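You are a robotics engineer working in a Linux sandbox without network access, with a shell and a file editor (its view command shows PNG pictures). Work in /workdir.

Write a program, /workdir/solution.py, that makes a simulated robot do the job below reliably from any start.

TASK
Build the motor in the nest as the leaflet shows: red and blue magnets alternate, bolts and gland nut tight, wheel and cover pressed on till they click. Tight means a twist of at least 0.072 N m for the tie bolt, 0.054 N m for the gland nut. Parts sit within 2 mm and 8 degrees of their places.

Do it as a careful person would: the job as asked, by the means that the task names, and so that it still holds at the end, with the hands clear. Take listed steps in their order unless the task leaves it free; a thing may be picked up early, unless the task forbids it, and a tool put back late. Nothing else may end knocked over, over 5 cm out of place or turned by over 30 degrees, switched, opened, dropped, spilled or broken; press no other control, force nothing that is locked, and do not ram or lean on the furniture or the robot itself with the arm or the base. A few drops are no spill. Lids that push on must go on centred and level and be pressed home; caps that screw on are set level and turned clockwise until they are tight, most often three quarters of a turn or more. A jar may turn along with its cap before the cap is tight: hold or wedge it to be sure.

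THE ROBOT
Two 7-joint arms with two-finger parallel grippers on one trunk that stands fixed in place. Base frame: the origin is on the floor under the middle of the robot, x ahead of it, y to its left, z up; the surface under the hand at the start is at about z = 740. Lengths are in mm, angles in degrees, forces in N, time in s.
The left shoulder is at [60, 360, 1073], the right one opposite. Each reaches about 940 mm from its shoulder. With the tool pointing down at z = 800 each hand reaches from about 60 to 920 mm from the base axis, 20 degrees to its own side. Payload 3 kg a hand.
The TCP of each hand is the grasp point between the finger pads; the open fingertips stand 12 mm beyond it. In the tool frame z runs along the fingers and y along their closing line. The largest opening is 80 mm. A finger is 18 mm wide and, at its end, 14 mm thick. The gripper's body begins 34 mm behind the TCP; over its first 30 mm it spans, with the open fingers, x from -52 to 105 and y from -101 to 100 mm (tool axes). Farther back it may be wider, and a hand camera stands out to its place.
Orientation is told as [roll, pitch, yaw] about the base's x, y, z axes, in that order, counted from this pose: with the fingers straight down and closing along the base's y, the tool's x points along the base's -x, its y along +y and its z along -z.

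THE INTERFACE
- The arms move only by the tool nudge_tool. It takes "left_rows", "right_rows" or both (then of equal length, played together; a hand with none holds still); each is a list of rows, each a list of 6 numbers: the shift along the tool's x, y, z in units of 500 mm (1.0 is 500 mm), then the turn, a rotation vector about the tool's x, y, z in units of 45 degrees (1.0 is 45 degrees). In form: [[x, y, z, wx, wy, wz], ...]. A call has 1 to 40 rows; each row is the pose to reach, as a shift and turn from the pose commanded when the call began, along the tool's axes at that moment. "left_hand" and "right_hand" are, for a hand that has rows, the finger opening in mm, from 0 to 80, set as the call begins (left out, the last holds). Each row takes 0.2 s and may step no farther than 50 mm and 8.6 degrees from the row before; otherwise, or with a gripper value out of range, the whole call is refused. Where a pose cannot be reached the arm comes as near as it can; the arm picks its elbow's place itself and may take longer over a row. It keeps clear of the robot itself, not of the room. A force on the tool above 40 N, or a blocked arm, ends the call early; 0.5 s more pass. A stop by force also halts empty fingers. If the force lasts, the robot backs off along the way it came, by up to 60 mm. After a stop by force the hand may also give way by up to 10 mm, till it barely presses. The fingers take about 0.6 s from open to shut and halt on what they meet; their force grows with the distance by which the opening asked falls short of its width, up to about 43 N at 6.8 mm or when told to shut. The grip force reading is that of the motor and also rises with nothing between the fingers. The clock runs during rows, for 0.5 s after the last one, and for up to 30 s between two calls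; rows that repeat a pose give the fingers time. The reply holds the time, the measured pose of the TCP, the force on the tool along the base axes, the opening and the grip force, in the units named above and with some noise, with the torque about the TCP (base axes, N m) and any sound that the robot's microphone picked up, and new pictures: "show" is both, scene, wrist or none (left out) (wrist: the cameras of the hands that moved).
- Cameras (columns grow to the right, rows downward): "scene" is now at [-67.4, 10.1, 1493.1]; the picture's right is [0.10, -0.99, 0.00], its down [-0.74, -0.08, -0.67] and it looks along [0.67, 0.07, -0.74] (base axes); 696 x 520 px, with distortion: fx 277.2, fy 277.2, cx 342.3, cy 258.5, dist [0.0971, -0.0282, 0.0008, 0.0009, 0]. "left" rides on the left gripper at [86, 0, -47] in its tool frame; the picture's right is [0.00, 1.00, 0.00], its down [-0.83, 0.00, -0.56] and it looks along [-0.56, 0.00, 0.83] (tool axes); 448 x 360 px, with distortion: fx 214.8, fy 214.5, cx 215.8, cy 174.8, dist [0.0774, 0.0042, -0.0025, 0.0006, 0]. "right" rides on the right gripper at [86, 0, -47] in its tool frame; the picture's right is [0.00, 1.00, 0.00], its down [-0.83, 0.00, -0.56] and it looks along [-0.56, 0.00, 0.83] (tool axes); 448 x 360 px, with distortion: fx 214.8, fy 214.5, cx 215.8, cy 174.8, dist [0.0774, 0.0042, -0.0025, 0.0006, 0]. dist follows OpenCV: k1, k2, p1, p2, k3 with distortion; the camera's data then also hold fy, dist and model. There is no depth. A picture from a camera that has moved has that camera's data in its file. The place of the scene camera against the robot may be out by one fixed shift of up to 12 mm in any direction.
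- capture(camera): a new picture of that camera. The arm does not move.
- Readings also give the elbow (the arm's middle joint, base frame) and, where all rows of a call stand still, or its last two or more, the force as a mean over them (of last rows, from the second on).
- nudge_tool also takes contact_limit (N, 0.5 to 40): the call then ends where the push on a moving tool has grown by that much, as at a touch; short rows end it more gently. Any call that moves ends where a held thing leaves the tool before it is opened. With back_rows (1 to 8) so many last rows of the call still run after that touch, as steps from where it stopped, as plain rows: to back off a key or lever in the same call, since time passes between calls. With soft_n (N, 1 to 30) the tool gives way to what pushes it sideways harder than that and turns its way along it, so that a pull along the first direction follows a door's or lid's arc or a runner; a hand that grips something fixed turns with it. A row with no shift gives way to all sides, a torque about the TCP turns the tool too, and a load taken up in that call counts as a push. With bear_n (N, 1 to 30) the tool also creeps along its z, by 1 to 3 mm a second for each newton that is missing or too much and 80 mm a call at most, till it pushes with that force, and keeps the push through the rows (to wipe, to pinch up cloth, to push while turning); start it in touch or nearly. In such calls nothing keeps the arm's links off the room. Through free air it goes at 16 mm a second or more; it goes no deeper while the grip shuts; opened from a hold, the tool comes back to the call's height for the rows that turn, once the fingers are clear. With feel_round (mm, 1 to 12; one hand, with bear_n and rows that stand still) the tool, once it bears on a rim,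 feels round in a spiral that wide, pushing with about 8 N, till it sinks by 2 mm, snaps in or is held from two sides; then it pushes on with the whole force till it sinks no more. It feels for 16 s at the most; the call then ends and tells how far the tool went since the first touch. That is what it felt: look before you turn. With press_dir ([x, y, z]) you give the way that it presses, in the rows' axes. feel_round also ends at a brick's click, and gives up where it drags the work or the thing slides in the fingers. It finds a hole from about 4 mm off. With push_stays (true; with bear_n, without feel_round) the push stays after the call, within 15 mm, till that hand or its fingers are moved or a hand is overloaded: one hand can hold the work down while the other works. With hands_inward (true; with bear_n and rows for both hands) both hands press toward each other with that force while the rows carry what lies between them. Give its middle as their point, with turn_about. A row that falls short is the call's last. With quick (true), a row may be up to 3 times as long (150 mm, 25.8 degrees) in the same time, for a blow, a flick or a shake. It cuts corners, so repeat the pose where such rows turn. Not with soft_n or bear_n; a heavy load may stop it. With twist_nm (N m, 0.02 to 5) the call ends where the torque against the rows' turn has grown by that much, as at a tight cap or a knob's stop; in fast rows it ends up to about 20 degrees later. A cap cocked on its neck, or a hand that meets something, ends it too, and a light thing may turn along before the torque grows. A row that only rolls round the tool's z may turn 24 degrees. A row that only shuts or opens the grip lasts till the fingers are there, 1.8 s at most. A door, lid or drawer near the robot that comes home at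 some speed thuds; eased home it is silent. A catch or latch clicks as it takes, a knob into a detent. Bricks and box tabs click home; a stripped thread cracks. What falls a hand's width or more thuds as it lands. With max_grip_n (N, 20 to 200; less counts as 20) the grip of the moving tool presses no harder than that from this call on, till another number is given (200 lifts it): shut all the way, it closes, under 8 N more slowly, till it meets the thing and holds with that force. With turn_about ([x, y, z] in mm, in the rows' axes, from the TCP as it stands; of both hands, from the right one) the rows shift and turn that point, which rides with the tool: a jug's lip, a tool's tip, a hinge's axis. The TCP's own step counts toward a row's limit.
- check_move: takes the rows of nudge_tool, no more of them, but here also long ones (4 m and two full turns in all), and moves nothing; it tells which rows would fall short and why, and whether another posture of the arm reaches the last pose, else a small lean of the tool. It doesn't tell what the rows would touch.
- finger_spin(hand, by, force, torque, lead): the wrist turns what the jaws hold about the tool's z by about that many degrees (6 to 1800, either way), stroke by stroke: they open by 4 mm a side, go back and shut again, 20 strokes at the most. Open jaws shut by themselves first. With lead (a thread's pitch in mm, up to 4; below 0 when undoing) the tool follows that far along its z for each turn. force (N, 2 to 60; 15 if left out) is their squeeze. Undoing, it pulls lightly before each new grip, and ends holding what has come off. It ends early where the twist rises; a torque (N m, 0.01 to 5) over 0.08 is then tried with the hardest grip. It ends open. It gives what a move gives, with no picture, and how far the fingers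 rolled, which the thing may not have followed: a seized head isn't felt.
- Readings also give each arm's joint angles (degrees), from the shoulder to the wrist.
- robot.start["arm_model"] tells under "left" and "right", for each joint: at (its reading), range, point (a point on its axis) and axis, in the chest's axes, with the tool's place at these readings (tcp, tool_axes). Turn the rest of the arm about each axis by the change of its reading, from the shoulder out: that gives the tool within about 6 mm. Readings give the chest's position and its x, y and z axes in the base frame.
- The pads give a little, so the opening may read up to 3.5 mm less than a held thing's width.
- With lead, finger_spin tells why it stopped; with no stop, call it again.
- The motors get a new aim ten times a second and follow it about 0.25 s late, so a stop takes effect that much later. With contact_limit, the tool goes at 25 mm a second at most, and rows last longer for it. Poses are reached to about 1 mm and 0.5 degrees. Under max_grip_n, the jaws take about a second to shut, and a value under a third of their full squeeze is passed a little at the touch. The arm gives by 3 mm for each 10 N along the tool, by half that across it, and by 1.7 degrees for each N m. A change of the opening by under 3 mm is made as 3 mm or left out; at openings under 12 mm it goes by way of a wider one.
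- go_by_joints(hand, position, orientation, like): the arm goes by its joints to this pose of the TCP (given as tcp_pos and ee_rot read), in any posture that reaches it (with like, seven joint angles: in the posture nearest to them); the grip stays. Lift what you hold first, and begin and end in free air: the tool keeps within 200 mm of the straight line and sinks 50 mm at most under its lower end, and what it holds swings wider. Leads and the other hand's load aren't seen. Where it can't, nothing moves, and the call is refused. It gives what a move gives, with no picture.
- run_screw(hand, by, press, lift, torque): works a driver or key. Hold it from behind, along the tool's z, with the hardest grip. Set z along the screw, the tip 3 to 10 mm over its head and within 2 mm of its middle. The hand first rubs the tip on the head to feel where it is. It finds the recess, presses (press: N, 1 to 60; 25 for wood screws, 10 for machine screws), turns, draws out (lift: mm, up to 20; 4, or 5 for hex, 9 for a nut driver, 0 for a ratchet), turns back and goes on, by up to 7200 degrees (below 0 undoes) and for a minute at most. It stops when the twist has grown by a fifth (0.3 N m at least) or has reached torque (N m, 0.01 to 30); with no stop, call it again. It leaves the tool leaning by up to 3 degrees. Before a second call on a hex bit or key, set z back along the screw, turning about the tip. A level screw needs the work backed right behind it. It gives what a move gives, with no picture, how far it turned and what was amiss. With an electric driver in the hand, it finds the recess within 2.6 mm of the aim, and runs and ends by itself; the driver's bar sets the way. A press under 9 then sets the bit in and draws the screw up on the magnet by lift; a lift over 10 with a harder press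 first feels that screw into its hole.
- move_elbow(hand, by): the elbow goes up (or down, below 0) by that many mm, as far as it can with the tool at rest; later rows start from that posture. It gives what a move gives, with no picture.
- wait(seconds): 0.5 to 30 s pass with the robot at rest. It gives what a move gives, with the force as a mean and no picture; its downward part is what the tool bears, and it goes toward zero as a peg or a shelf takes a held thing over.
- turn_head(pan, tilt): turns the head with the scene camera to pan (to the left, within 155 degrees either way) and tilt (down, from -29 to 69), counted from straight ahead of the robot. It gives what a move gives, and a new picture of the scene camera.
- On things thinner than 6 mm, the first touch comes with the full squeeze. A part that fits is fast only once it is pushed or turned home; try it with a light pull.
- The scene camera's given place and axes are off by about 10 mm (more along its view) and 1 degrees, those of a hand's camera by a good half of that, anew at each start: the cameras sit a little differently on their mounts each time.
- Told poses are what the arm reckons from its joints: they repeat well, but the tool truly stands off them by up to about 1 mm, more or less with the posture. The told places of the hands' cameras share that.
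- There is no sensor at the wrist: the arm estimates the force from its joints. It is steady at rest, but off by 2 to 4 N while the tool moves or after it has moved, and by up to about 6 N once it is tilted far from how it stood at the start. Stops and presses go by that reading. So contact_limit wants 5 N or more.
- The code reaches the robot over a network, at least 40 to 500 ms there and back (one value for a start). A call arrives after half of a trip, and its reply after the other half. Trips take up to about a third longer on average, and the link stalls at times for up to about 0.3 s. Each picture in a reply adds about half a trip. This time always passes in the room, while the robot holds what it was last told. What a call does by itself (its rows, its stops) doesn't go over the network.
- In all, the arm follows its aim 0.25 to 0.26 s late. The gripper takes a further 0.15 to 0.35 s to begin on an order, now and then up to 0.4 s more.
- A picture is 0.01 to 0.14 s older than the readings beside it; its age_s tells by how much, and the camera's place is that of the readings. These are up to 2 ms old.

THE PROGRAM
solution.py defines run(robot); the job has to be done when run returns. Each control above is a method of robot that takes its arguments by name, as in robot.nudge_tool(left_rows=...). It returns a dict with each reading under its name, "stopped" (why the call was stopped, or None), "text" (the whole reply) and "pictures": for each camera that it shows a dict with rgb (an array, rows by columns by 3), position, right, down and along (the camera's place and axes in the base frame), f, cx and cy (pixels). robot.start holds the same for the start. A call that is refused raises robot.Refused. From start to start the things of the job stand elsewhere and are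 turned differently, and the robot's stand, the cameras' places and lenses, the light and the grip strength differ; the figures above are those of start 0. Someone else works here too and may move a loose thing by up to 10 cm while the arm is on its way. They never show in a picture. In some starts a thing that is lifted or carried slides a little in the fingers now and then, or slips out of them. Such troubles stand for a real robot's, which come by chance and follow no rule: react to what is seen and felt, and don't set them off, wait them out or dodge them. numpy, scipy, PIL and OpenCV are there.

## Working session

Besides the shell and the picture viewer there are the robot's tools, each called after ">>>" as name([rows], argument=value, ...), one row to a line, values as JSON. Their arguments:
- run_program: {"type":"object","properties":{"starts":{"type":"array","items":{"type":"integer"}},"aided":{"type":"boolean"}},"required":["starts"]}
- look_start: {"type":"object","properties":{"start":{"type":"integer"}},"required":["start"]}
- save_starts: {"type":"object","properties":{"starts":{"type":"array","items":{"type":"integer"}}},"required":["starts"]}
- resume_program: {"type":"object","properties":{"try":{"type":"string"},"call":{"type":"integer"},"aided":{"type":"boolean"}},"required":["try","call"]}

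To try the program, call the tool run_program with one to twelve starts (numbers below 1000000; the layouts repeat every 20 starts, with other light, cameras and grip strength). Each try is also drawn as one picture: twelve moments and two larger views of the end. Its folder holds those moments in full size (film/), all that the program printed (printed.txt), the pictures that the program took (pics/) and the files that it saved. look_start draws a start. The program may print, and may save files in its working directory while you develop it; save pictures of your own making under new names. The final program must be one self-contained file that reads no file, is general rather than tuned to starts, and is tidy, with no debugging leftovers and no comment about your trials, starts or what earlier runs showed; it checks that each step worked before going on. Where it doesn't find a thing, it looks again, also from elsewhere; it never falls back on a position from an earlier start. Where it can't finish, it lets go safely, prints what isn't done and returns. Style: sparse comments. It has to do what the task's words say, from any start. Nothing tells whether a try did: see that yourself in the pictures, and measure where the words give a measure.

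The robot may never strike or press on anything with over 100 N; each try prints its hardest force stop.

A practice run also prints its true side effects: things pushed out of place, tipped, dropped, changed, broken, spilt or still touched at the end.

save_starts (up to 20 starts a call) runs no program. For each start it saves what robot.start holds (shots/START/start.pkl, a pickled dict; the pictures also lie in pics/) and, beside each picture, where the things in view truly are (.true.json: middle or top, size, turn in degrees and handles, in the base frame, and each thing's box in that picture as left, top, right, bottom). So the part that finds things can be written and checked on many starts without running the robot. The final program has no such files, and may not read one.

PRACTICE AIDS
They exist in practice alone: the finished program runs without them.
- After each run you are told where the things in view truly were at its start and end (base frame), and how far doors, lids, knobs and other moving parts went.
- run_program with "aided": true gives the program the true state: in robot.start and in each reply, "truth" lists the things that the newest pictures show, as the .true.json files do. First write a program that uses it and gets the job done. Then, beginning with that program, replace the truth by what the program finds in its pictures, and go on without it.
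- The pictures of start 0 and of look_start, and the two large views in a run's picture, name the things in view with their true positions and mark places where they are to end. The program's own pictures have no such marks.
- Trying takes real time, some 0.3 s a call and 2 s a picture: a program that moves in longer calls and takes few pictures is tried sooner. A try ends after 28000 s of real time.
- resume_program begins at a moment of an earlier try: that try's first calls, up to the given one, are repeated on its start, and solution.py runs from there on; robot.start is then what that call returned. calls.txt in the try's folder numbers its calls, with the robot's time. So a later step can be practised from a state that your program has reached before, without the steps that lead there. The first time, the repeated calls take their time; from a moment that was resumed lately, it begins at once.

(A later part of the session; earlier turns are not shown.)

```bash
cd /workdir/dev; cat v2_parts.py v3_arm.py
```

```text
# ---------------------------------------------------------------- the kit (mm; z = 0 is a thing's underside)

def corners(d):
    return [(d, d), (-d, d), (-d, -d), (d, -d)]


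BOLT_HOLES = corners(23.5)
SLOTS = [(11.8, 0.0), (0.0, 11.8), (-11.8, 0.0), (0.0, -11.8)]

NEST = Shape(Slab(box(61, 61), 0, 6, "t"),
             Slab(box(42.5, 42.5, cut=6), 6, 40, "ts", [(Disc(19.5), 36.2, 41), Disc(5.3)]),
             *(Slab(box(*((4.6, 6.5, s * 35, t * 20.7) if k else (6.5, 4.6, t * 20.7, s * 35))), 40, 45)
               for k in (0, 1) for s in (-1, 1) for t in (-1, 1)),
             marks=[(Disc(19.5), 40), (Disc(5.3), 36.2)], step=2.0)
FLANGE = Shape(Slab(box(30, 30, cut=3), 3, 10, "ts", [(Disc(13.2), 6, 11), Disc(7)]),
               Slab(Disc(24.7), 10, 13.5, "", [Disc(13.6)]),
               marks=[(Disc(14.2), 13.5), (Disc(7.1), 6), (Disc(24), 13.7), *((Disc(2.2, *c), 10) for c in BOLT_HOLES)])
SHIELD = Shape(Slab(box(30, 30, cut=3), 0, 12.3, "ts", [Disc(6)]),
               Slab(Disc(23.9), 12.3, 16.2, "th", [Disc(21.6)]),
               *(Slab(Disc(2.6, *c), 12.3, 17) for c in corners(11.3)),
               *(Slab(Disc(1.3, *c), 17, 23.5) for c in corners(11.3)),
               marks=[(Disc(6), 12.5), *((Disc(2.55, *c), 12.3) for c in BOLT_HOLES)])
ROTOR = Shape(Slab(Disc(4.8), 0, 43, "sb"), Slab(Disc(16.4), 43, 76.5, "ts"), Slab(Disc(4.8), 76.5, 107, "s"),
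              Slab(Disc(3), 107, 115),
              marks=[(box(6.2, 2.2, x, y) if y else box(2.2, 6.2, x, y), 76.7) for x, y in SLOTS], step=1.0)
STATOR = Shape(Slab(box(29.7, 29.7, cut=17), 0, 52, "tsbh", [Disc(24.8)]), Slab(Disc(24.8), 4, 44, "", [Disc(17.5)]),
               Slab(box(2, 8, -32), 30, 42), step=1.6)
BEARING = Shape(Slab(Disc(12.8), 0, 8, "tb", [Disc(5)]), marks=[(Disc(10.7), 8), (Disc(6.9), 8), (Disc(4.9), 8)])
RING = Shape(Slab(Disc(16), 0.3, 3, "tb"), Slab(Disc(8), 3, 7.8, "th", [Disc(4.9)]))
WASHER = Shape(Slab(Disc(12), 0, 1.4, "t", [Disc(5.3)]))
MAGNET = Shape(Slab(box(6, 2), 0, 29.5, "ts"), step=0.7)
BOLT = Shape(Slab(Disc(2.4), 0, 66, "s"), Slab(Disc(4.4), 66, 70, "tsb"), step=0.7)
BOARD = Shape(Slab(Disc(20.3), 0, 1.6, "t", [Disc(6.5)]), Slab(box(2.8, 6.2, -16), 1.6, 7.6, "t"),
              marks=[(Disc(3.1, *c), 1.6) for c in corners(11.3)])
WHEEL = Shape(Slab(Disc(12), 0, 9, "tsb"), Slab(Disc(6.5), 9, 10, "h", [Disc(3)]), step=1.0)
COVER = Shape(Slab(Disc(26.6), 0, 21.3, "tsb"), Slab(Disc(25), 21.3, 23), Slab(Disc(7.5), 23, 32, "th", [Disc(4.8)]),
              step=1.6)
NUT = Shape(Slab(Disc(11.8), 0, 11, "sb"), Slab(Disc(11), 11, 15, "th", [Disc(3.8)]), step=1.0)
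DRIVER = Shape(Slab(Disc(3), 0, 85, "s"), Slab(Disc(13), 85, 109), Slab(box(4, 5, -24), 95, 109),
               Slab(box(21, 21, cut=3), 109, 221, "s"), step=1.6,
               marks=[(box(5, 1), 221), (box(1, 5), 221)])

# Fixtures in the nest's frame.
TRAY = Shape(Slab(box(22, 110, 80, 298), 0, 8, "t"),
             *(Slab(Disc(r, 80, y), 8, z) for y in (211, 269, 327, 385) for r, z in ((8, 16.8), (4.4, 24))), step=4)
MAGNET_RACK = Shape(Slab(box(16, 72, -50, -170), 0, 16, "t"), step=4)
BOLT_RACK = Shape(Slab(box(14, 72, 105, -145), 0, 46, "t"), step=4)
TOOL_STAND = Shape(Slab(box(35, 95, 100, -350), 0, 70, "t"), step=4)
ROTOR_STAND = Shape(Slab(box(26, 26, 75, 125, cut=5), 0, 44, "th", [Disc(5.3, 75, 125)]), step=2)
BOARD_STAND = Shape(Slab(Disc(21, -35, -310), 0, 6), Slab(Disc(9, -35, -310), 6, 16.8))
FIXTURES = [NEST, TRAY, MAGNET_RACK, BOLT_RACK, TOOL_STAND, ROTOR_STAND, BOARD_STAND]
KEEP_OFF = Shape(Slab(Disc(17, 100, -395), 0, 198), Slab(box(100, 130, 395, 450), 0, 110),
                 Slab(box(900, 50, 0, 705), 0, 900), Slab(box(50, 900, 525, 0), 0, 900),
                 *(Slab(box(60, 245, 255 + 13 * k, 0), 0, 20 * k + 15) for k in range(13)))


class Hold:
    """Where the jaws can pinch a part: the width there, a point on its axis, how far the TCP stays short of that point,
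    and the turns of the jaws that suit (None: any). With placing, the part can go into the motor from this hold."""

    def __init__(self, width, z, short=0.0, jaws=None, placing=False):
        self.width, self.z, self.short, self.jaws, self.placing = width, z, short, jaws, placing


class Part:
    """seat and home are poses in the nest's frame; the part looks the same after each period of turn (0: round) and,
    with flips, upside down. Over its seat it meets the motor at the height entry and may be let go below the height
    loose. It is aimed at the part named onto."""

    def __init__(self, name, shape, seat, entry, loose, holds, period=0, flips=False, home=None, onto=None):
        self.name, self.shape, self.seat, self.entry, self.loose, self.holds = name, shape, seat, entry, loose, holds
        self.period, self.flips, self.home, self.onto = period, flips, home, onto
        self.pose, self.last_seen, self.fitted = None, None, False

    @property
    def middle(self):
        return apply(self.pose, self.shape.middle)


def kit():
    square, eight, wide, flat = (0, 90, 180, 270), range(0, 360, 45), (90, 270), (0, 180)

    def top(width, z, short=0.0, jaws=None):
        return Hold(width, z, short, jaws, True)

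    def bearing(name, z, entry, loose, short, y, onto):
        return Part(name, BEARING, pose(z=z), entry, loose, [top(25.6, 5.5, short)], 0, True, pose(80, y, 17), onto)

    parts = [
        Part("flange", FLANGE, pose(z=37), 6, 4.5, [top(60, 7, 7, square)], 90),
        bearing("front bearing", 44, 7, 5.5, 9, 211, None),
        Part("rotor", ROTOR, pose(z=12), 40, 5, [top(9.6, 94), Hold(32.8, 56), Hold(9.6, 28)], 90),
        *(Part(f"magnet {i + 1}", MAGNET, None, 30, 18, [top(12, 27, 0, wide), Hold(12, 1, 0, wide), Hold(4, 1, 0, flat)],
               180, True, pose(-50, -116 - 36 * i, 4), "rotor") for i in range(4)),
        Part("balance ring", RING, pose(z=88.5), 38.5, 15, [top(32, 2, 5.5), top(16, 6, 9.8)], home=pose(80, 327, 17),
             onto="rotor"),
        Part("stator", STATOR, pose(z=47.5), 80, 3, [top(59.4, 49, 2, eight), Hold(59.4, 8, 6, eight)], 360),
        bearing("rear bearing", 97, 30, 12, 6, 269, "rotor"),
        Part("washer", WASHER, pose(z=105), 22, 10, [top(24, 1.2, 6)], 0, True, pose(80, 385, 17), "rotor"),
        Part("shield", SHIELD, pose(z=97.5), 30, 3, [top(60, 9, 6, square)], 90),
        *(Part(f"bolt {i + 1}", BOLT, pose(*c, 47), 63, 20, [top(8.8, 68, 2), Hold(4.8, 34), Hold(4.8, 12)],
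               home=pose(105, -91 - 36 * i, 4), onto="shield") for i, c in enumerate(BOLT_HOLES)),
        Part("driver", DRIVER, pose(100, -305, 5), 65, 2, [top(42, 199, 0, square), Hold(42, 135, 0, square)], 360,
             home=pose(100, -305, 5)),
        Part("hall board", BOARD, pose(z=114.5), 12.5, 5, [top(40.6, 1.2, 7.5)], 360, home=pose(-35, -310, 17), onto="shield"),
        Part("wheel", WHEEL, pose(z=119), 8, 0.5, [top(24, 7, 7)], onto="rotor"),
        Part("cover", COVER, pose(z=109.8), 20, 0.5, [top(53.2, 17, 2)], onto="shield"),
        Part("gland nut", NUT, pose(z=133), 9, 4, [top(23.6, 8, 6)], onto="cover"),
    ]
    return {p.name: p for p in parts}


# ---------------------------------------------------------------- arms

TABLE = 740.0
MOUNT = pose(85.8, 0, -47.3) @ pose(yaw=90, roll=-34.27)
WRIST_BACK, WRIST_OUT, STRETCH = 207.0, 88.0, 712.0

# The hand in the tool's frame.
PALM = Shape(Slab(box(22, 101), -64, -34), Slab(box(11, 20, -41), -64, -34), Slab(box(18, 16, 88), -75, -33),
             Slab(box(25, 8, 47), -80, -58))
CUFF = Shape(Slab(box(32, 103), -105, -64), Slab(box(11, 20, -41), -105, -64), Slab(Disc(50), -265, -105))
HAND_SKIN = np.vstack([PALM.skin(11), CUFF.skin(30)])


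@functools.lru_cache(None)
def fingers(gap, grown=0.0):
    return Shape(*(Slab(box(a + grown, b + grown, 0, side * (gap / 2 + b)), z0, z1 + grown / 2) for side in (-1, 1)
                   for a, b, z0, z1 in ((9, 7.3, 6, 12), (9, 8.6, -2, 6), (9.5, 10.5, -12, -2), (10.5, 13, -34, -12))))


def hand_at(T, gap):
    return [(shape, T) for shape in (fingers(round(gap), 1.0), PALM, CUFF)]


def heading(T):
    return yaw_of(T @ DOWN)


def lean(T):
    return tilt_of(T @ DOWN)


class Trouble(Exception):
    """A step did not go as it should; it may be tried again."""


class Arm:
    """One arm. Its poses are in the frame that its camera's reported place defines."""

    def __init__(self, robot, side):
        self.robot, self.side = robot, side
        self.sign = 1 if side == "left" else -1
        start = robot.start
        model = start["arm_model"][side]
        chest, axes = np.array(start["chest position"]), np.array(start["chest axes"])
        self.pivots, self.axes = chest + model["point"] @ axes, model["axis"] @ axes
        self.zero, self.limits, self.shoulder = np.array(model["at"]), np.array(model["range"]).T, self.pivots[0]
        self.end = pose(*chest + model["tcp"] @ axes)
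        self.end[:3, :3] = Rotation.from_matrix((model["tool_axes"] @ axes).T).as_matrix()
        self.home = pose(360, self.sign * 380, 1090) @ DOWN
        self.fix, self.shift, self.bias = np.eye(4), np.zeros(3), np.zeros(3)
        self.part = self.grasp = self.width = None
        self.read(start)
        self.aim = self.told.copy()
        self.opening = self.gap

    def read(self, reply):
        key = self.side + "_"
        roll, pitch, yaw = reply[key + "ee_rot"]
        self.told = pose(*reply[key + "tcp_pos"], yaw, roll, pitch) @ DOWN
        self.force = np.array(reply[key + "contact_force"], float)
        self.gap, self.joints = reply[key + "finger_gap"], np.array(reply[key + "joint angles"])
        self.reply = reply
        self.clicked = any("heard" in line and "click" in line for line in reply["text"].splitlines())
        return reply

    @property
    def tool(self):
        return shifted(self.told, *-self.bias)

    @property
    def target(self):
        return shifted(self.aim, *-self.bias)

    @property
    def load(self):
        """The pose of the part in the hand."""
        return self.tool @ inv(self.grasp)

    def chain(self, joints):
        """The tool's pose and the joints' pivots and axes at these angles."""
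        turns = Rotation.from_rotvec(self.axes * (joints - self.zero)[:, None], degrees=True).as_matrix()
        T, pivots, axes = np.eye(4), [], []
        for turn, pivot, axis in zip(turns, self.pivots, self.axes):
            pivots.append(apply(T, pivot))
            axes.append(T[:3, :3] @ axis)
            T = T @ np.block([[turn, (pivot - turn @ pivot)[:, None]], [0, 0, 0, 1]])
        return T @ self.end, np.array(pivots), np.array(axes)

    def posture(self, T):
        """Joint angles for this pose with the elbow well up, or None."""
        joints = easy = np.array([-self.sign * self.bearing(T), 10, 0, 115, 0, 60, np.clip(self.swing(T), -190, 100)])
        stiff = 0.002 * np.array([0.3, 0.1, 2.0, 0.1, 0.5, 0.1, 0.02])
        for _ in range(40):
            now, pivots, axes = self.chain(joints)
            J = np.vstack([np.radians(np.cross(axes, now[:3, 3] - pivots)).T, 4 * axes.T])
            error = np.r_[T[:3, 3] - now[:3, 3], 4 * untwist(T @ inv(now))[3:]]
            step = np.linalg.solve(J.T @ J + np.diag(stiff + 0.02), J.T @ error + stiff * (easy - joints))
            joints = np.clip(joints + step / max(1, np.abs(step).max() / 25), self.limits[0] + 6, self.limits[1] - 6)
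            if np.abs(step).max() < 0.3:
                break
        return joints if np.linalg.norm(error) < 3 else None

    def bearing(self, T):
        return np.degrees(np.arctan2(T[..., 1, 3] - self.shoulder[1], T[..., 0, 3] - self.shoulder[0]))

    def swing(self, T):
        """The last joint's angle for this pose, about: it can go from -209 to 119."""
        return wrap(self.sign * (heading(T) - self.bearing(T)) + 45) - 45

    def wrist(self, T):
        axis = T[..., :3, 2]
        centre = T[..., :3, 3] - WRIST_BACK * axis
        back = self.shoulder - centre
        return centre + WRIST_OUT * unit(back - (back * axis).sum(-1, keepdims=True) * axis)

    def stretch(self, T):
        return np.linalg.norm(self.wrist(T) - self.shoulder, axis=-1)

    def strain(self, T):
        """How awkward the pose is for this arm; endless where it is out of reach."""
        stretch, swing, across = self.stretch(T), np.abs(self.swing(T) + 45), -self.sign * T[..., 1, 3]
        cost = (0.4 * np.maximum(0, stretch - 690) + 0.004 * stretch + 0.015 * np.abs(self.swing(T))
                + 0.1 * np.maximum(0, swing - 128) + 0.02 * np.maximum(0, across))
        free = across < 110 + 0.6 * np.maximum(0, T[..., 0, 3] - 430)
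        return np.where((stretch > 290) & (stretch < STRETCH) & (swing < 152) & free, cost, np.inf)

    def body(self, poses):
        """Points on the hand and under the wrist and forearm."""
        poses = np.asarray(poses)
        wrist = self.wrist(poses)
        back = unit(self.shoulder - wrist)
        side = np.cross(back, UP)
        under = [wrist + back * b + side * s + UP * (z + 0.25 * b) for b in (0, 50, 100, 150)
                 for s, z in ((-85, -30), (-55, -55), (-25, -65), (0, -65), (25, -65), (55, -55), (85, -30))]
        return np.concatenate([spread(poses, HAND_SKIN), np.stack(under, 1)], 1)

    def drawn_in(self, T, spare=4.0):
        """The pose, moved level toward the shoulder as far as the reach demands."""
        back = unit(np.r_[self.shoulder[:2] - T[:2, 3], 0])
        for _ in range(3):
            T = shifted(T, *back * max(0.0, self.stretch(T) - STRETCH + spare))
        return T

    def leaned(self, T, pivot, spare=6.0):
        """The pose, leaned about the pivot toward the shoulder as far as the reach demands."""
        axis = unit(np.cross(UP, self.shoulder - pivot))
        for angle in np.arange(0, 45, 0.5):
            P = about(pivot, axis * angle) @ T
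            if self.stretch(P) < STRETCH - spare:
                break
        return P

    def between(self, A, B, step=40.0, turn=7.5):
        """Poses from A to B, turning the way that the wrist allows."""
        spin = self.sign * (self.swing(B) - self.swing(A)) + self.bearing(B) - self.bearing(A)
        lean_a, lean_b = (untwist(pose(yaw=-heading(T)) @ T @ DOWN)[3:] for T in (A, B))
        if abs(wrap(spin)) < 12:
            spin = wrap(spin)
        angle = abs(spin) * (1 + np.radians(max(lean(A), lean(B))) / 3) + np.linalg.norm(lean_b - lean_a)
        n = int(max(1, np.ceil(np.linalg.norm(B[:3, 3] - A[:3, 3]) / step), np.ceil(angle / turn)))
        return [pose(*A[:3, 3] + s * (B[:3, 3] - A[:3, 3]), heading(A) + s * spin)
                @ twist(np.r_[0, 0, 0, lean_a + s * (lean_b - lean_a)]) @ DOWN for s in np.arange(1, n + 1) / n]

    def call(self, name, **arguments):
        """A control that leaves the arm where it has come to."""
        reply = self.read(getattr(self.robot, name)(hand=self.side, **arguments))
        self.aim = self.told.copy()
        return reply

    def play(self, poses, gap=None, rest=0, show=False, **options):
        """Runs through the poses; returns the reason if the arm was stopped on the way."""
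        poses = [shifted(T, *self.bias) for T in poses]
        poses += [poses[-1]] * rest
        if gap is not None:
            self.opening = options[self.side + "_hand"] = float(np.clip(gap, 0, 80))
        stopped = None
        while poses and not stopped:
            steps = [untwist(inv(self.aim) @ T) for T in poses[:40]]
            n = next((i for i, s in enumerate(steps) if np.linalg.norm(s[3:]) > 120), len(steps))
            if show and n == len(poses):
                options["show"] = "wrist"
            options[self.side + "_rows"] = [[float(v) for v in np.r_[s[:3] / 500, s[3:] / 45]] for s in steps[:n]]
            stopped = self.read(self.robot.nudge_tool(**options))["stopped"]
            options.pop(self.side + "_hand", None)
            self.aim, poses = poses[n - 1], poses[n:]
            miss = untwist(inv(self.aim) @ self.told)
            if not stopped and (np.linalg.norm(miss[:3]) > 16 or np.linalg.norm(miss[3:]) > 8) and "bear_n" not in options:
                stopped = "fell short"
        if stopped or "bear_n" in options:
            self.aim = self.told.copy()
        elif rest >= 2 and np.linalg.norm(self.force) < 5 and "contact_limit" not in options:
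            self.aim = self.aim @ twist(miss * (0.8, 0.8, 0.8, 0.5, 0.5, 0.5))
        self.check_hold()
        return stopped

    def check_hold(self):
        if self.part and self.gap < max(1.0, 0.3 * self.width):
            part, self.part = self.part, None
            part.last_seen = apply(self.load, part.shape.middle)
            raise Trouble(f"the {part.name} slipped out of the {self.side} hand")

    def move(self, T, step=40.0, **options):
        return self.play(self.between(self.target, T, step), **options)

    def swing_to(self, T):
        """Goes to T by the joints, which also puts the elbow up again."""
        goal = shifted(T, *self.bias)
        angles = Rotation.from_matrix((goal @ DOWN)[:3, :3]).as_euler("xyz", degrees=True)
        return self.call("go_by_joints", position=goal[:3, 3].tolist(), orientation=angles.tolist(),
                         like=self.posture(T).tolist())["stopped"]

    def grip(self, gap, rest=3, **options):
        return self.play([self.target], gap=gap, rest=rest, **options)

    def view(self):
        """The picture that came with the last reply, or a new one."""
        if self.side not in (self.reply.get("pictures") or {}):
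            self.play([self.target], rest=2, show=True)
        view = View(self.reply["pictures"][self.side], self.fix, self.shift)
        view.tool = view.told @ inv(MOUNT)
        view.blockers = [(fingers(round(self.gap), 1.0), view.tool)]
        self.bias += 0.7 * (self.told[:3, 3] - view.tool[:3, 3] - self.bias)
        return view
```

```bash
cd /workdir/dev; cat v4_bench.py v5_sight.py v6_hands.py v7_job.py
```

```text
# ---------------------------------------------------------------- moving about the bench

class Bench:
    """What is known to stand where, and moves that keep clear of it."""

    def __init__(self, robot):
        self.robot = robot
        self.arms = [Arm(robot, "left"), Arm(robot, "right")]
        self.parts = kit()
        self.nest = None

    def other(self, arm):
        return self.arms[arm is self.arms[0]]

    def things(self, *without):
        return [(shape, self.nest) for shape in FIXTURES] + [
            (p.shape, p.pose) for p in self.parts.values() if p.pose is not None and p not in without]

    def around(self, point, *without):
        return [(shape, T) for shape, T in self.things(*without) if shape.distance(apply(inv(T), point)) < 130]

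    def rise(self, points, side, above, *without):
        """How far each set of points has to rise to clear all things by these margins."""
        x, y, z = np.moveaxis(points, -1, 0)
        need = TABLE + above - z
        low, high = points.min((0, 1)), points.max((0, 1))
        for shape, T in self.things(*without) + [(KEEP_OFF, self.nest)]:
            for slab in shape.slabs:
                corners = apply(T, slab.points)
                a, b = corners.min(0) - side, corners.max(0) + (side, side, above)
                if (b < low).any() or (a[:2] > high[:2]).any():
                    continue
                near = (z < b[2]) & (x > a[0]) & (x < b[0]) & (y > a[1]) & (y < b[1])
                if near.any():
                    near[near] = hull(corners).outside(points[near]) < side
                    need[near] = np.maximum(need[near], b[2] - z[near])
        return need.max(-1)

    def bulk(self, arm, poses, gap):
        """Points on the hand, its fingers and its load at these poses."""
        points = [fingers(round(gap)).skin(8)]
        if arm.part:
            points.append(apply(inv(arm.grasp), arm.part.shape.skin(8)))
        return np.concatenate([arm.body(poses), spread(poses, np.vstack(points))], 1)

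    def route(self, arm, T, gap):
        """Rows that go up, across and down to T; a load is carried no higher than it must be."""
        A = arm.target
        line = np.array([A] + arm.between(A, T, 10.0, 2.5))
        floor = 25 if arm.part or apart(A, T) < 130 else 135
        poses, z = line, line[:, 2, 3].copy()
        if arm.part and apart(A, T) > 60:
            z[1:-1] = z.min()
        along = np.linspace(0, max(apart(A, T), 4.0 * len(line)), len(line))
        fall = np.maximum(0, np.abs(along[:, None] - along) - 20)
        for _ in range(3):
            poses = np.array([arm.drawn_in(shifted(P, z=h - P[2, 3]), 0) for P, h in zip(line, z)])
            points = self.bulk(arm, poses, gap)
            need = np.maximum(self.rise(points, 12, 14), TABLE + floor - points[..., 2].min(1))
            z = ((z + np.maximum(need, 0))[None] - fall).max(1)
            z = np.minimum(np.maximum.accumulate(z), np.maximum.accumulate(z[::-1])[::-1])
            if need.max() < 1:
                break
        if z.max() > max(TABLE + 480, A[2, 3] + 1):
            raise Trouble(f"the {arm.side} hand has no free way")
        poses = [arm.drawn_in(shifted(P, z=h - P[2, 3]), 0) for P, h in zip(line, z)]
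        step = 30.0 if arm.part else 45.0
        rows = arm.between(A, poses[0], step / 2) + poses[:1] if z[0] > A[2, 3] + 1 else [A]
        for P, following in zip(poses, poses[1:] + [None]):
            jump = following is not None and untwist(inv(rows[-1]) @ following)
            if following is None or np.linalg.norm(jump[:3]) > step or np.linalg.norm(jump[3:]) > 7.7:
                rows += arm.between(rows[-1], P, 48.0, 8.4)
        return rows + (poses[-1:] * 2 + arm.between(poses[-1], T, step / 2) if z[-1] > T[2, 3] + 1 else [T])

    def travel(self, arm, T, gap=None, **options):
        if abs(arm.joints[2]) > 22 and not arm.part:
            aim = arm.aim
            arm.call("move_elbow", by=150)
            arm.aim = aim
        rows = self.route(arm, T, max(arm.gap, gap or 0))
        if gap is not None and gap > arm.opening + 1:
            rows = self.clear_first(arm, rows, gap)
        stopped = arm.play(rows, gap=gap, **options)
        if stopped:
            raise Trouble(f"the {arm.side} arm was stopped on its way ({stopped})")

    def clear_first(self, arm, rows, gap):
        """Plays the rows up to where the fingers have room to open that far, and returns the rest."""
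        tight = self.rise(spread([arm.target] + rows, fingers(round(gap)).skin(8)), 4, 4) > 0
        n = min(int(np.argmin(tight)), len(rows) - 1)
        if n:
            arm.play(rows[:n])
        return rows[n:]

    def send_home(self, arm):
        if np.abs(untwist(inv(arm.home) @ arm.tool)).max() > 20:
            if arm.target[2, 3] < 1040:
                self.travel(arm, arm.drawn_in(pose(*arm.target[:2, 3], 1060, heading(arm.target)) @ DOWN, 15))
            arm.swing_to(arm.home)

    def look(self, arm, T, gap=None):
        self.travel(arm, T, gap, rest=3, show=True)
        return arm.view()

    def viewpoint(self, arm, point, facing, height=115.0, slant=22.0, *without):
        """A free pose in reach from which the camera sees the point from about that direction and height."""
        poses, costs, things = [], [], self.around(point, *without)
        for turn, extra, less in itertools.product((0, 25, -25, 50, -50, 90, -90), (0, 25, 55, 100, 160), (0, 16)):
            h = height + extra
            ahead = MOUNT[0, 3] - h * np.tan(np.radians(slant - less))
            T = arm.leaned(pose(*point, facing + turn) @ pose(ahead, 0, h + MOUNT[2, 3]) @ DOWN, point)
            poses.append(T)
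            costs.append(0.6 * abs(turn) + 0.4 * extra + 0.5 * less + 0.3 * lean(T) + 0.5 * arm.strain(T))
        costs = np.where(self.rise(self.bulk(arm, poses, 80), 15, 16) > 0, np.inf, costs)
        order = [i for i in np.argsort(costs) if np.isfinite(costs[i])]
        if not order:
            raise Trouble(f"the {arm.side} hand cannot get a view")
        open_ones = (i for i in order if unhidden(np.array([point]), (poses[i] @ MOUNT)[:3, 3], things)[0])
        return poses[next(open_ones, order[0])]

    def sideways(self, arm, T):
        """The direction square to the pose's that leaves the wrist most room."""
        return heading(T) - arm.sign * 90 * np.sign(arm.swing(T) + 45)


# ---------------------------------------------------------------- seeing

class Sight(Bench):
    def calibrate(self, arm):
        """Finds how the hand's camera sits, and the nest as this arm sees it, from a round of views."""
        self.send_home(self.other(arm))
        views = []
        for turn, height, ahead, tip in ((0, 230, -60, 0), (0, 160, -15, 0), (95, 160, -15, 0), (-80, 160, -15, 0),
                                         (-80, 175, -15, 20), (-80, 175, -15, -18), (-170, 160, -15, 0), (-170, 215, 20, 0)):
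            centre = pose(*self.nest[:2, 3], TABLE + 40, arm.bearing(self.nest) + arm.sign * turn)
            views.append(self.look(arm, arm.drawn_in(centre @ pose(pitch=tip) @ pose(ahead, 0, height - 40) @ DOWN), 80))
        marks = np.array([(0, 0, 40), (40, 40, 40), (-40, 40, 40), (0, -40, 40)])
        seen = [view.project(apply(scan([view], NEST, [self.nest], lattice(30, 2.0), blur=1.6)[0][1], marks)) for view in views]
        sigma = np.array([6, 6, 6, 0.8, 0.8, 0.8, 20, 20, 0.7, 3])

        def place(x, view):
            return inv(view.told @ twist(x[:6])) @ self.nest @ pose(*x[6:])

        def misfit(x):
            return np.concatenate([(v.pixels(apply(place(x, v), marks)) - uv).ravel() / 2 for v, uv in zip(views, seen)]
                                  + [x / sigma])

        first = least_squares(misfit, np.zeros(10), loss="cauchy").x
        fit = refine(views, NEST, place, np.zeros(10), sigma / 4, (), (7, 5, 4, 3, 2, 1.5, 1.5), first, 0.15)
        if fit.score < 0.4:
            raise Trouble(f"the {arm.side} camera could not be checked against the nest")
        arm.fix, found = twist(fit.x[:6]), self.nest @ pose(*fit.x[6:])
        if arm is self.arms[0]:
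            self.nest = shifted(found, z=TABLE - found[2, 3])
        change = self.nest[:3, 3] - found[:3, 3]
        arm.shift, arm.bias = arm.shift + change, arm.bias - change
        return fit

    def face(self, part):
        """The point of the part to aim the camera at."""
        points = apply(part.pose, part.shape.points)
        return np.r_[part.middle[:2], max(part.middle[2], points[:, 2].max() - 20)]

    def confirm(self, part, views, span):
        """Corrects the part's pose from the views; false if they do not show it within the span."""
        others = self.around(part.middle, part)
        turns = (-6, -3, 0, 3, 6) if part.period and span > 3 else (0,)
        T = scan(views, part.shape, [part.pose @ pose(yaw=a) for a in turns], lattice(span, 1.0), others)[0][1]
        fit = settle(views, part.shape, T, (1.5, 1.5, 0.5, 0.6, 0.6, 3), others, windows=(3, 2, 1.5, 1.5))
        if fit.score > 0.3:
            part.pose = fit.pose
        return fit.score > 0.3

    def check_grasp(self, arm, view):
        """Corrects the grasp for what the part has moved in the fingers."""
        def place(x, _):
            return inv(view.camera) @ view.tool @ twist(x) @ inv(arm.grasp)

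        fit = refine([view], arm.part.shape, place, np.zeros(6), (0.25, 0.3, 1.0, 0.7, 1.2, 0.5), windows=(3, 2, 1.5, 1.5), slack=0.15)
        arm.grasp = arm.grasp @ inv(twist(fit.x))
        return fit


# ---------------------------------------------------------------- taking things

@functools.lru_cache(None)
def grasps(part):
    """All tool poses, in the part's frame, at which only the pads touch it; their holds; which suit for placing."""
    found = []
    for hold, pitch in itertools.product(part.holds, range(-180, 180, 10)):
        near = HAND_SKIN[np.linalg.norm(HAND_SKIN, axis=1) < 125]
        pads = fingers(round(hold.width + 2.5)).skin(4)
        corner = np.clip(6.5 * np.sin(np.radians(2 * pitch)), -5, 5) * (part.shape.height < 25)
        for jaw in hold.jaws or range(0, 360, 15):
            G = pose(z=hold.z, yaw=jaw) @ pose(pitch=pitch) @ DOWN @ pose(corner, 0, -hold.short)
            if hold.jaws or not jaw:
                free = part.shape.distance(apply(G, pads)).min() > 0.2 and part.shape.distance(apply(G, near)).min() > 3
            if free:
                found.append((G, hold, hold.placing and abs(pitch) <= (0 if part.shape is DRIVER else 40)))
    return tuple(np.array(column) for column in zip(*found))


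class Plan:
    def __init__(self, cost, arm, part_pose, grasp, hold, placing, opening):
        self.cost, self.arm, self.pose, self.grasp, self.hold = cost, arm, part_pose, grasp, hold
        self.placing, self.opening = placing, opening


class Hands(Sight):
    def guises(self, part):
        """The poses in which the part looks as it does now."""
        P = part.pose
        if not part.period and 6 < tilt_of(P) < 174:
            P = P @ pose(yaw=np.degrees(np.arctan2(P[2, 1], P[2, 0])))
        return [P, P @ pose(z=part.shape.height, roll=180)] if part.flips else [P]

    def crowding(self, arm, poses, *without):
        """A cost for poses that bring the hand's body near to things."""
        body = arm.body(poses)
        return (np.where(self.rise(body, 4, 2.5, *without) > 0, np.inf, 0)
                + 4.0 * (self.rise(body, 8, 5, *without) > 0) + 3.0 * (self.rise(body, 15, 12, *without) > 0))

    def picks(self, part, arms):
        """The ways to take the part from where it lies, best first."""
        G, holds, placing = grasps(part)
        plans = []
        for P, hold in itertools.product(self.guises(part), part.holds):
            T = P @ G
            chosen = np.flatnonzero((holds == hold) & (lean(T) < 43) & (np.abs(T[:, 2, 1]) < 0.45))
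            if not len(chosen):
                continue
            T = T[chosen]
            pads = [fingers(round(hold.width + spare)).skin(5) for spare in (0, 6, 13)]
            tips = [self.rise(spread(T, p), 0.6, 0.6, part) for p in pads]
            back = np.maximum(0, np.maximum(tips[0], tips[1])) / np.cos(np.radians(lean(T)))
            T[:, :3, 3] -= back[:, None] * T[:, :3, 2]
            roomy = tips[2] < back + 0.1
            base = 0.9 * lean(T) + 2.0 * back + 3.0 * ~roomy + 40 * np.abs(T[:, 2, 1]) + 6.0 * (hold is not part.holds[0])
            base[hold.short + back > 11.6] = np.inf
            for arm in arms:
                cost = base + arm.strain(T)
                ok = np.flatnonzero(np.isfinite(cost))
                if len(ok):
                    cost[ok] += self.crowding(arm, T[ok], part)
                plans += [Plan(cost[i], arm, P, inv(P) @ T[i], hold, placing[chosen[i]], hold.width + (13 if roomy[i] else 6))
                          for i in ok if np.isfinite(cost[i])]
        return sorted(plans, key=lambda plan: plan.cost)

    def goal(self, part):
        """Where the part belongs, judged from the part that it goes onto."""
        T = self.nest @ part.seat
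        if part.onto:
            base = self.parts[part.onto]
            seat = self.nest @ base.seat
            turn = yaw_of(inv(seat) @ base.pose)
            B = base.pose @ pose(yaw=-turn + (wrap(turn, base.period) if base.period else 0))
            T = shifted(B, z=seat[2, 3] - B[2, 3]) @ inv(base.seat) @ part.seat
        return T

    def drop(self, part, poses, width):
        """How far over its seat the part has to be let go to keep the fingertips off the motor."""
        return np.maximum(0, np.max([self.rise(spread(poses, fingers(round(width + s)).skin(5)), 0.2, 0.7, part)
                                     for s in (1, 6)], 0))

    def placement(self, arm, part, grasp, width, start):
        """The cost of the best way to put the part in with this grasp, and its goal."""
        goals = np.array([self.goal(part) @ pose(yaw=a) for a in range(0, 360, part.period or 15)])
        T = goals @ grasp
        cost = arm.strain(T) + 0.01 * np.abs(arm.swing(T) - arm.swing(start))
        cost[arm.stretch(pose(z=part.entry + 10) @ T) > STRETCH] = np.inf
        ok = np.flatnonzero(np.isfinite(cost))
        if len(ok):
            drop = self.drop(part, T[ok], width)
            T[ok, 2, 3] += drop
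            cost[ok] += np.where(drop > part.loose, np.inf, 0.7 * drop) + self.crowding(arm, T[ok], part)
        return cost.min(), goals[cost.argmin()]

    def direct_plan(self, part, picks):
        """The best of the picks from which the part can go straight into the motor."""
        best, least, cheapest = None, np.inf, np.inf
        for plan in [p for p in picks if p.placing][:150]:
            if plan.cost + cheapest > least + 3:
                break
            cost = 0.0 if part.shape is DRIVER else self.placement(plan.arm, part, plan.grasp, plan.hold.width,
                                                                   plan.pose @ plan.grasp)[0]
            cheapest = min(cheapest, cost)
            if plan.cost + cost < least:
                best, least = plan, plan.cost + cost
        return best

    def take(self, part, plan, views):
        """Looks once more from just above, then grips the part."""
        arm, T = plan.arm, plan.pose @ plan.grasp
        wide = min(80, plan.opening + 16)
        clear = self.rise(spread([T], fingers(round(plan.opening)).skin(5)), 10, 9)[0]
        view = self.look(arm, arm.drawn_in(shifted(T, z=max(clear, 12)), 0), wide)
        part.pose = plan.pose
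        if not self.confirm(part, [*views, view], 3):
            raise Trouble(f"the {part.name} is not where it was")
        T = part.pose @ plan.grasp
        way = unit(UP - T[2, 1] * T[:3, 1])
        arm.move(shifted(T, *way * (arm.target[2, 3] - T[2, 3])), gap=plan.opening, rest=3)
        arm.move(T, contact_limit=10, rest=2)
        if np.linalg.norm(arm.tool[:3, 3] - T[:3, 3]) > 2.5:
            raise Trouble(f"the fingers were stopped short of the {part.name}")
        self.close_on(arm, part, plan.grasp @ twist(untwist(inv(T) @ arm.tool) * (1, 0, 1, 0, 1, 0)), plan.hold.width)

    def close_on(self, arm, part, grasp, width):
        arm.grip(0, rest=4)
        if not width - 4 < arm.gap < width + 2.5 or arm.gap < 1:
            arm.grip(width + 8)
            raise Trouble(f"the {part.name} was not gripped well")
        arm.part, arm.grasp, arm.width, part.pose = part, grasp, width, None

    def let_go(self, arm, at=None):
        part, arm.part = arm.part, None
        part.pose = arm.load if at is None else at
        arm.grip(arm.width + 7, rest=4)

    def fetch(self, part):
        """Takes the part so that it can be put in; returns the arm that holds it."""
        plan = self.direct_plan(part, self.picks(part, self.arms))
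        arm = plan.arm
        self.send_home(self.other(arm))
        views = [self.look(arm, self.viewpoint(arm, self.face(part), self.sideways(arm, plan.pose @ plan.grasp), 115, 22, part), 80)]
        if not self.confirm(part, views, 7):
            raise Trouble(f"the {part.name} is not where it was")
        self.take(part, plan, views)
        return arm


# ---------------------------------------------------------------- the job

class Job(Hands):
    def lower(self, arm, T, limit=7):
        """Goes down to T; returns how far above it the hand was stopped."""
        for _ in range(3):
            before = arm.force[2]
            if not arm.move(T, contact_limit=limit, rest=2) or arm.force[2] - before > 3:
                break
        return arm.tool[2, 3] - T[2, 3]

    def insert(self, arm):
        part = arm.part
        cost, goal = self.placement(arm, part, arm.grasp, arm.width, arm.tool)
        view = self.look(arm, shifted(goal, z=part.entry + 4) @ arm.grasp)
        self.check_grasp(arm, view)
        for attempt in range(9):
            angle = 2.4 * attempt
            T = shifted(goal, *0.45 * np.sqrt(attempt) * np.array([np.cos(angle), np.sin(angle)])) @ arm.grasp
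            drop = self.drop(part, [T], arm.width)[0]
            arm.move(shifted(T, z=part.entry + 2), step=12, rest=2)
            height = drop + self.lower(arm, shifted(T, z=drop))
            if height < max(drop + 1.2, part.loose):
                self.let_go(arm, goal)
                return
            arm.move(shifted(arm.target, z=max(4, part.entry + 4 - height)), step=6, rest=2, show=True)
            self.check_grasp(arm, arm.view())
        raise Trouble(f"the {part.name} does not go in")

    def inspect(self, arm, part):
        goal = part.pose
        point = self.face(part) + UP * 6
        first = self.viewpoint(arm, point, heading(arm.tool), 110, 30, *self.parts.values())
        views = [self.look(arm, first, 80),
                 self.look(arm, self.viewpoint(arm, point, self.sideways(arm, first), 110, 30, *self.parts.values()))]
        if part.onto:
            base = self.parts[part.onto]
            fit = settle(views, base.shape, base.pose, (0.4, 0.4, 0.3, 0.5, 0.5, 2), self.around(point, base), windows=(3, 2, 1.5, 1.5))
            base.pose = fit.pose
        fit = settle(views, part.shape, goal, (0.7, 0.7, 2, 1.5, 1.5, 3), self.around(point, part))
        part.pose, part.fitted = fit.pose if part.name in ("rotor", "shield") else goal, True
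        return fit

    def fit(self, part):
        arm = self.fetch(part)
        self.insert(arm)
        self.inspect(arm, part)
```

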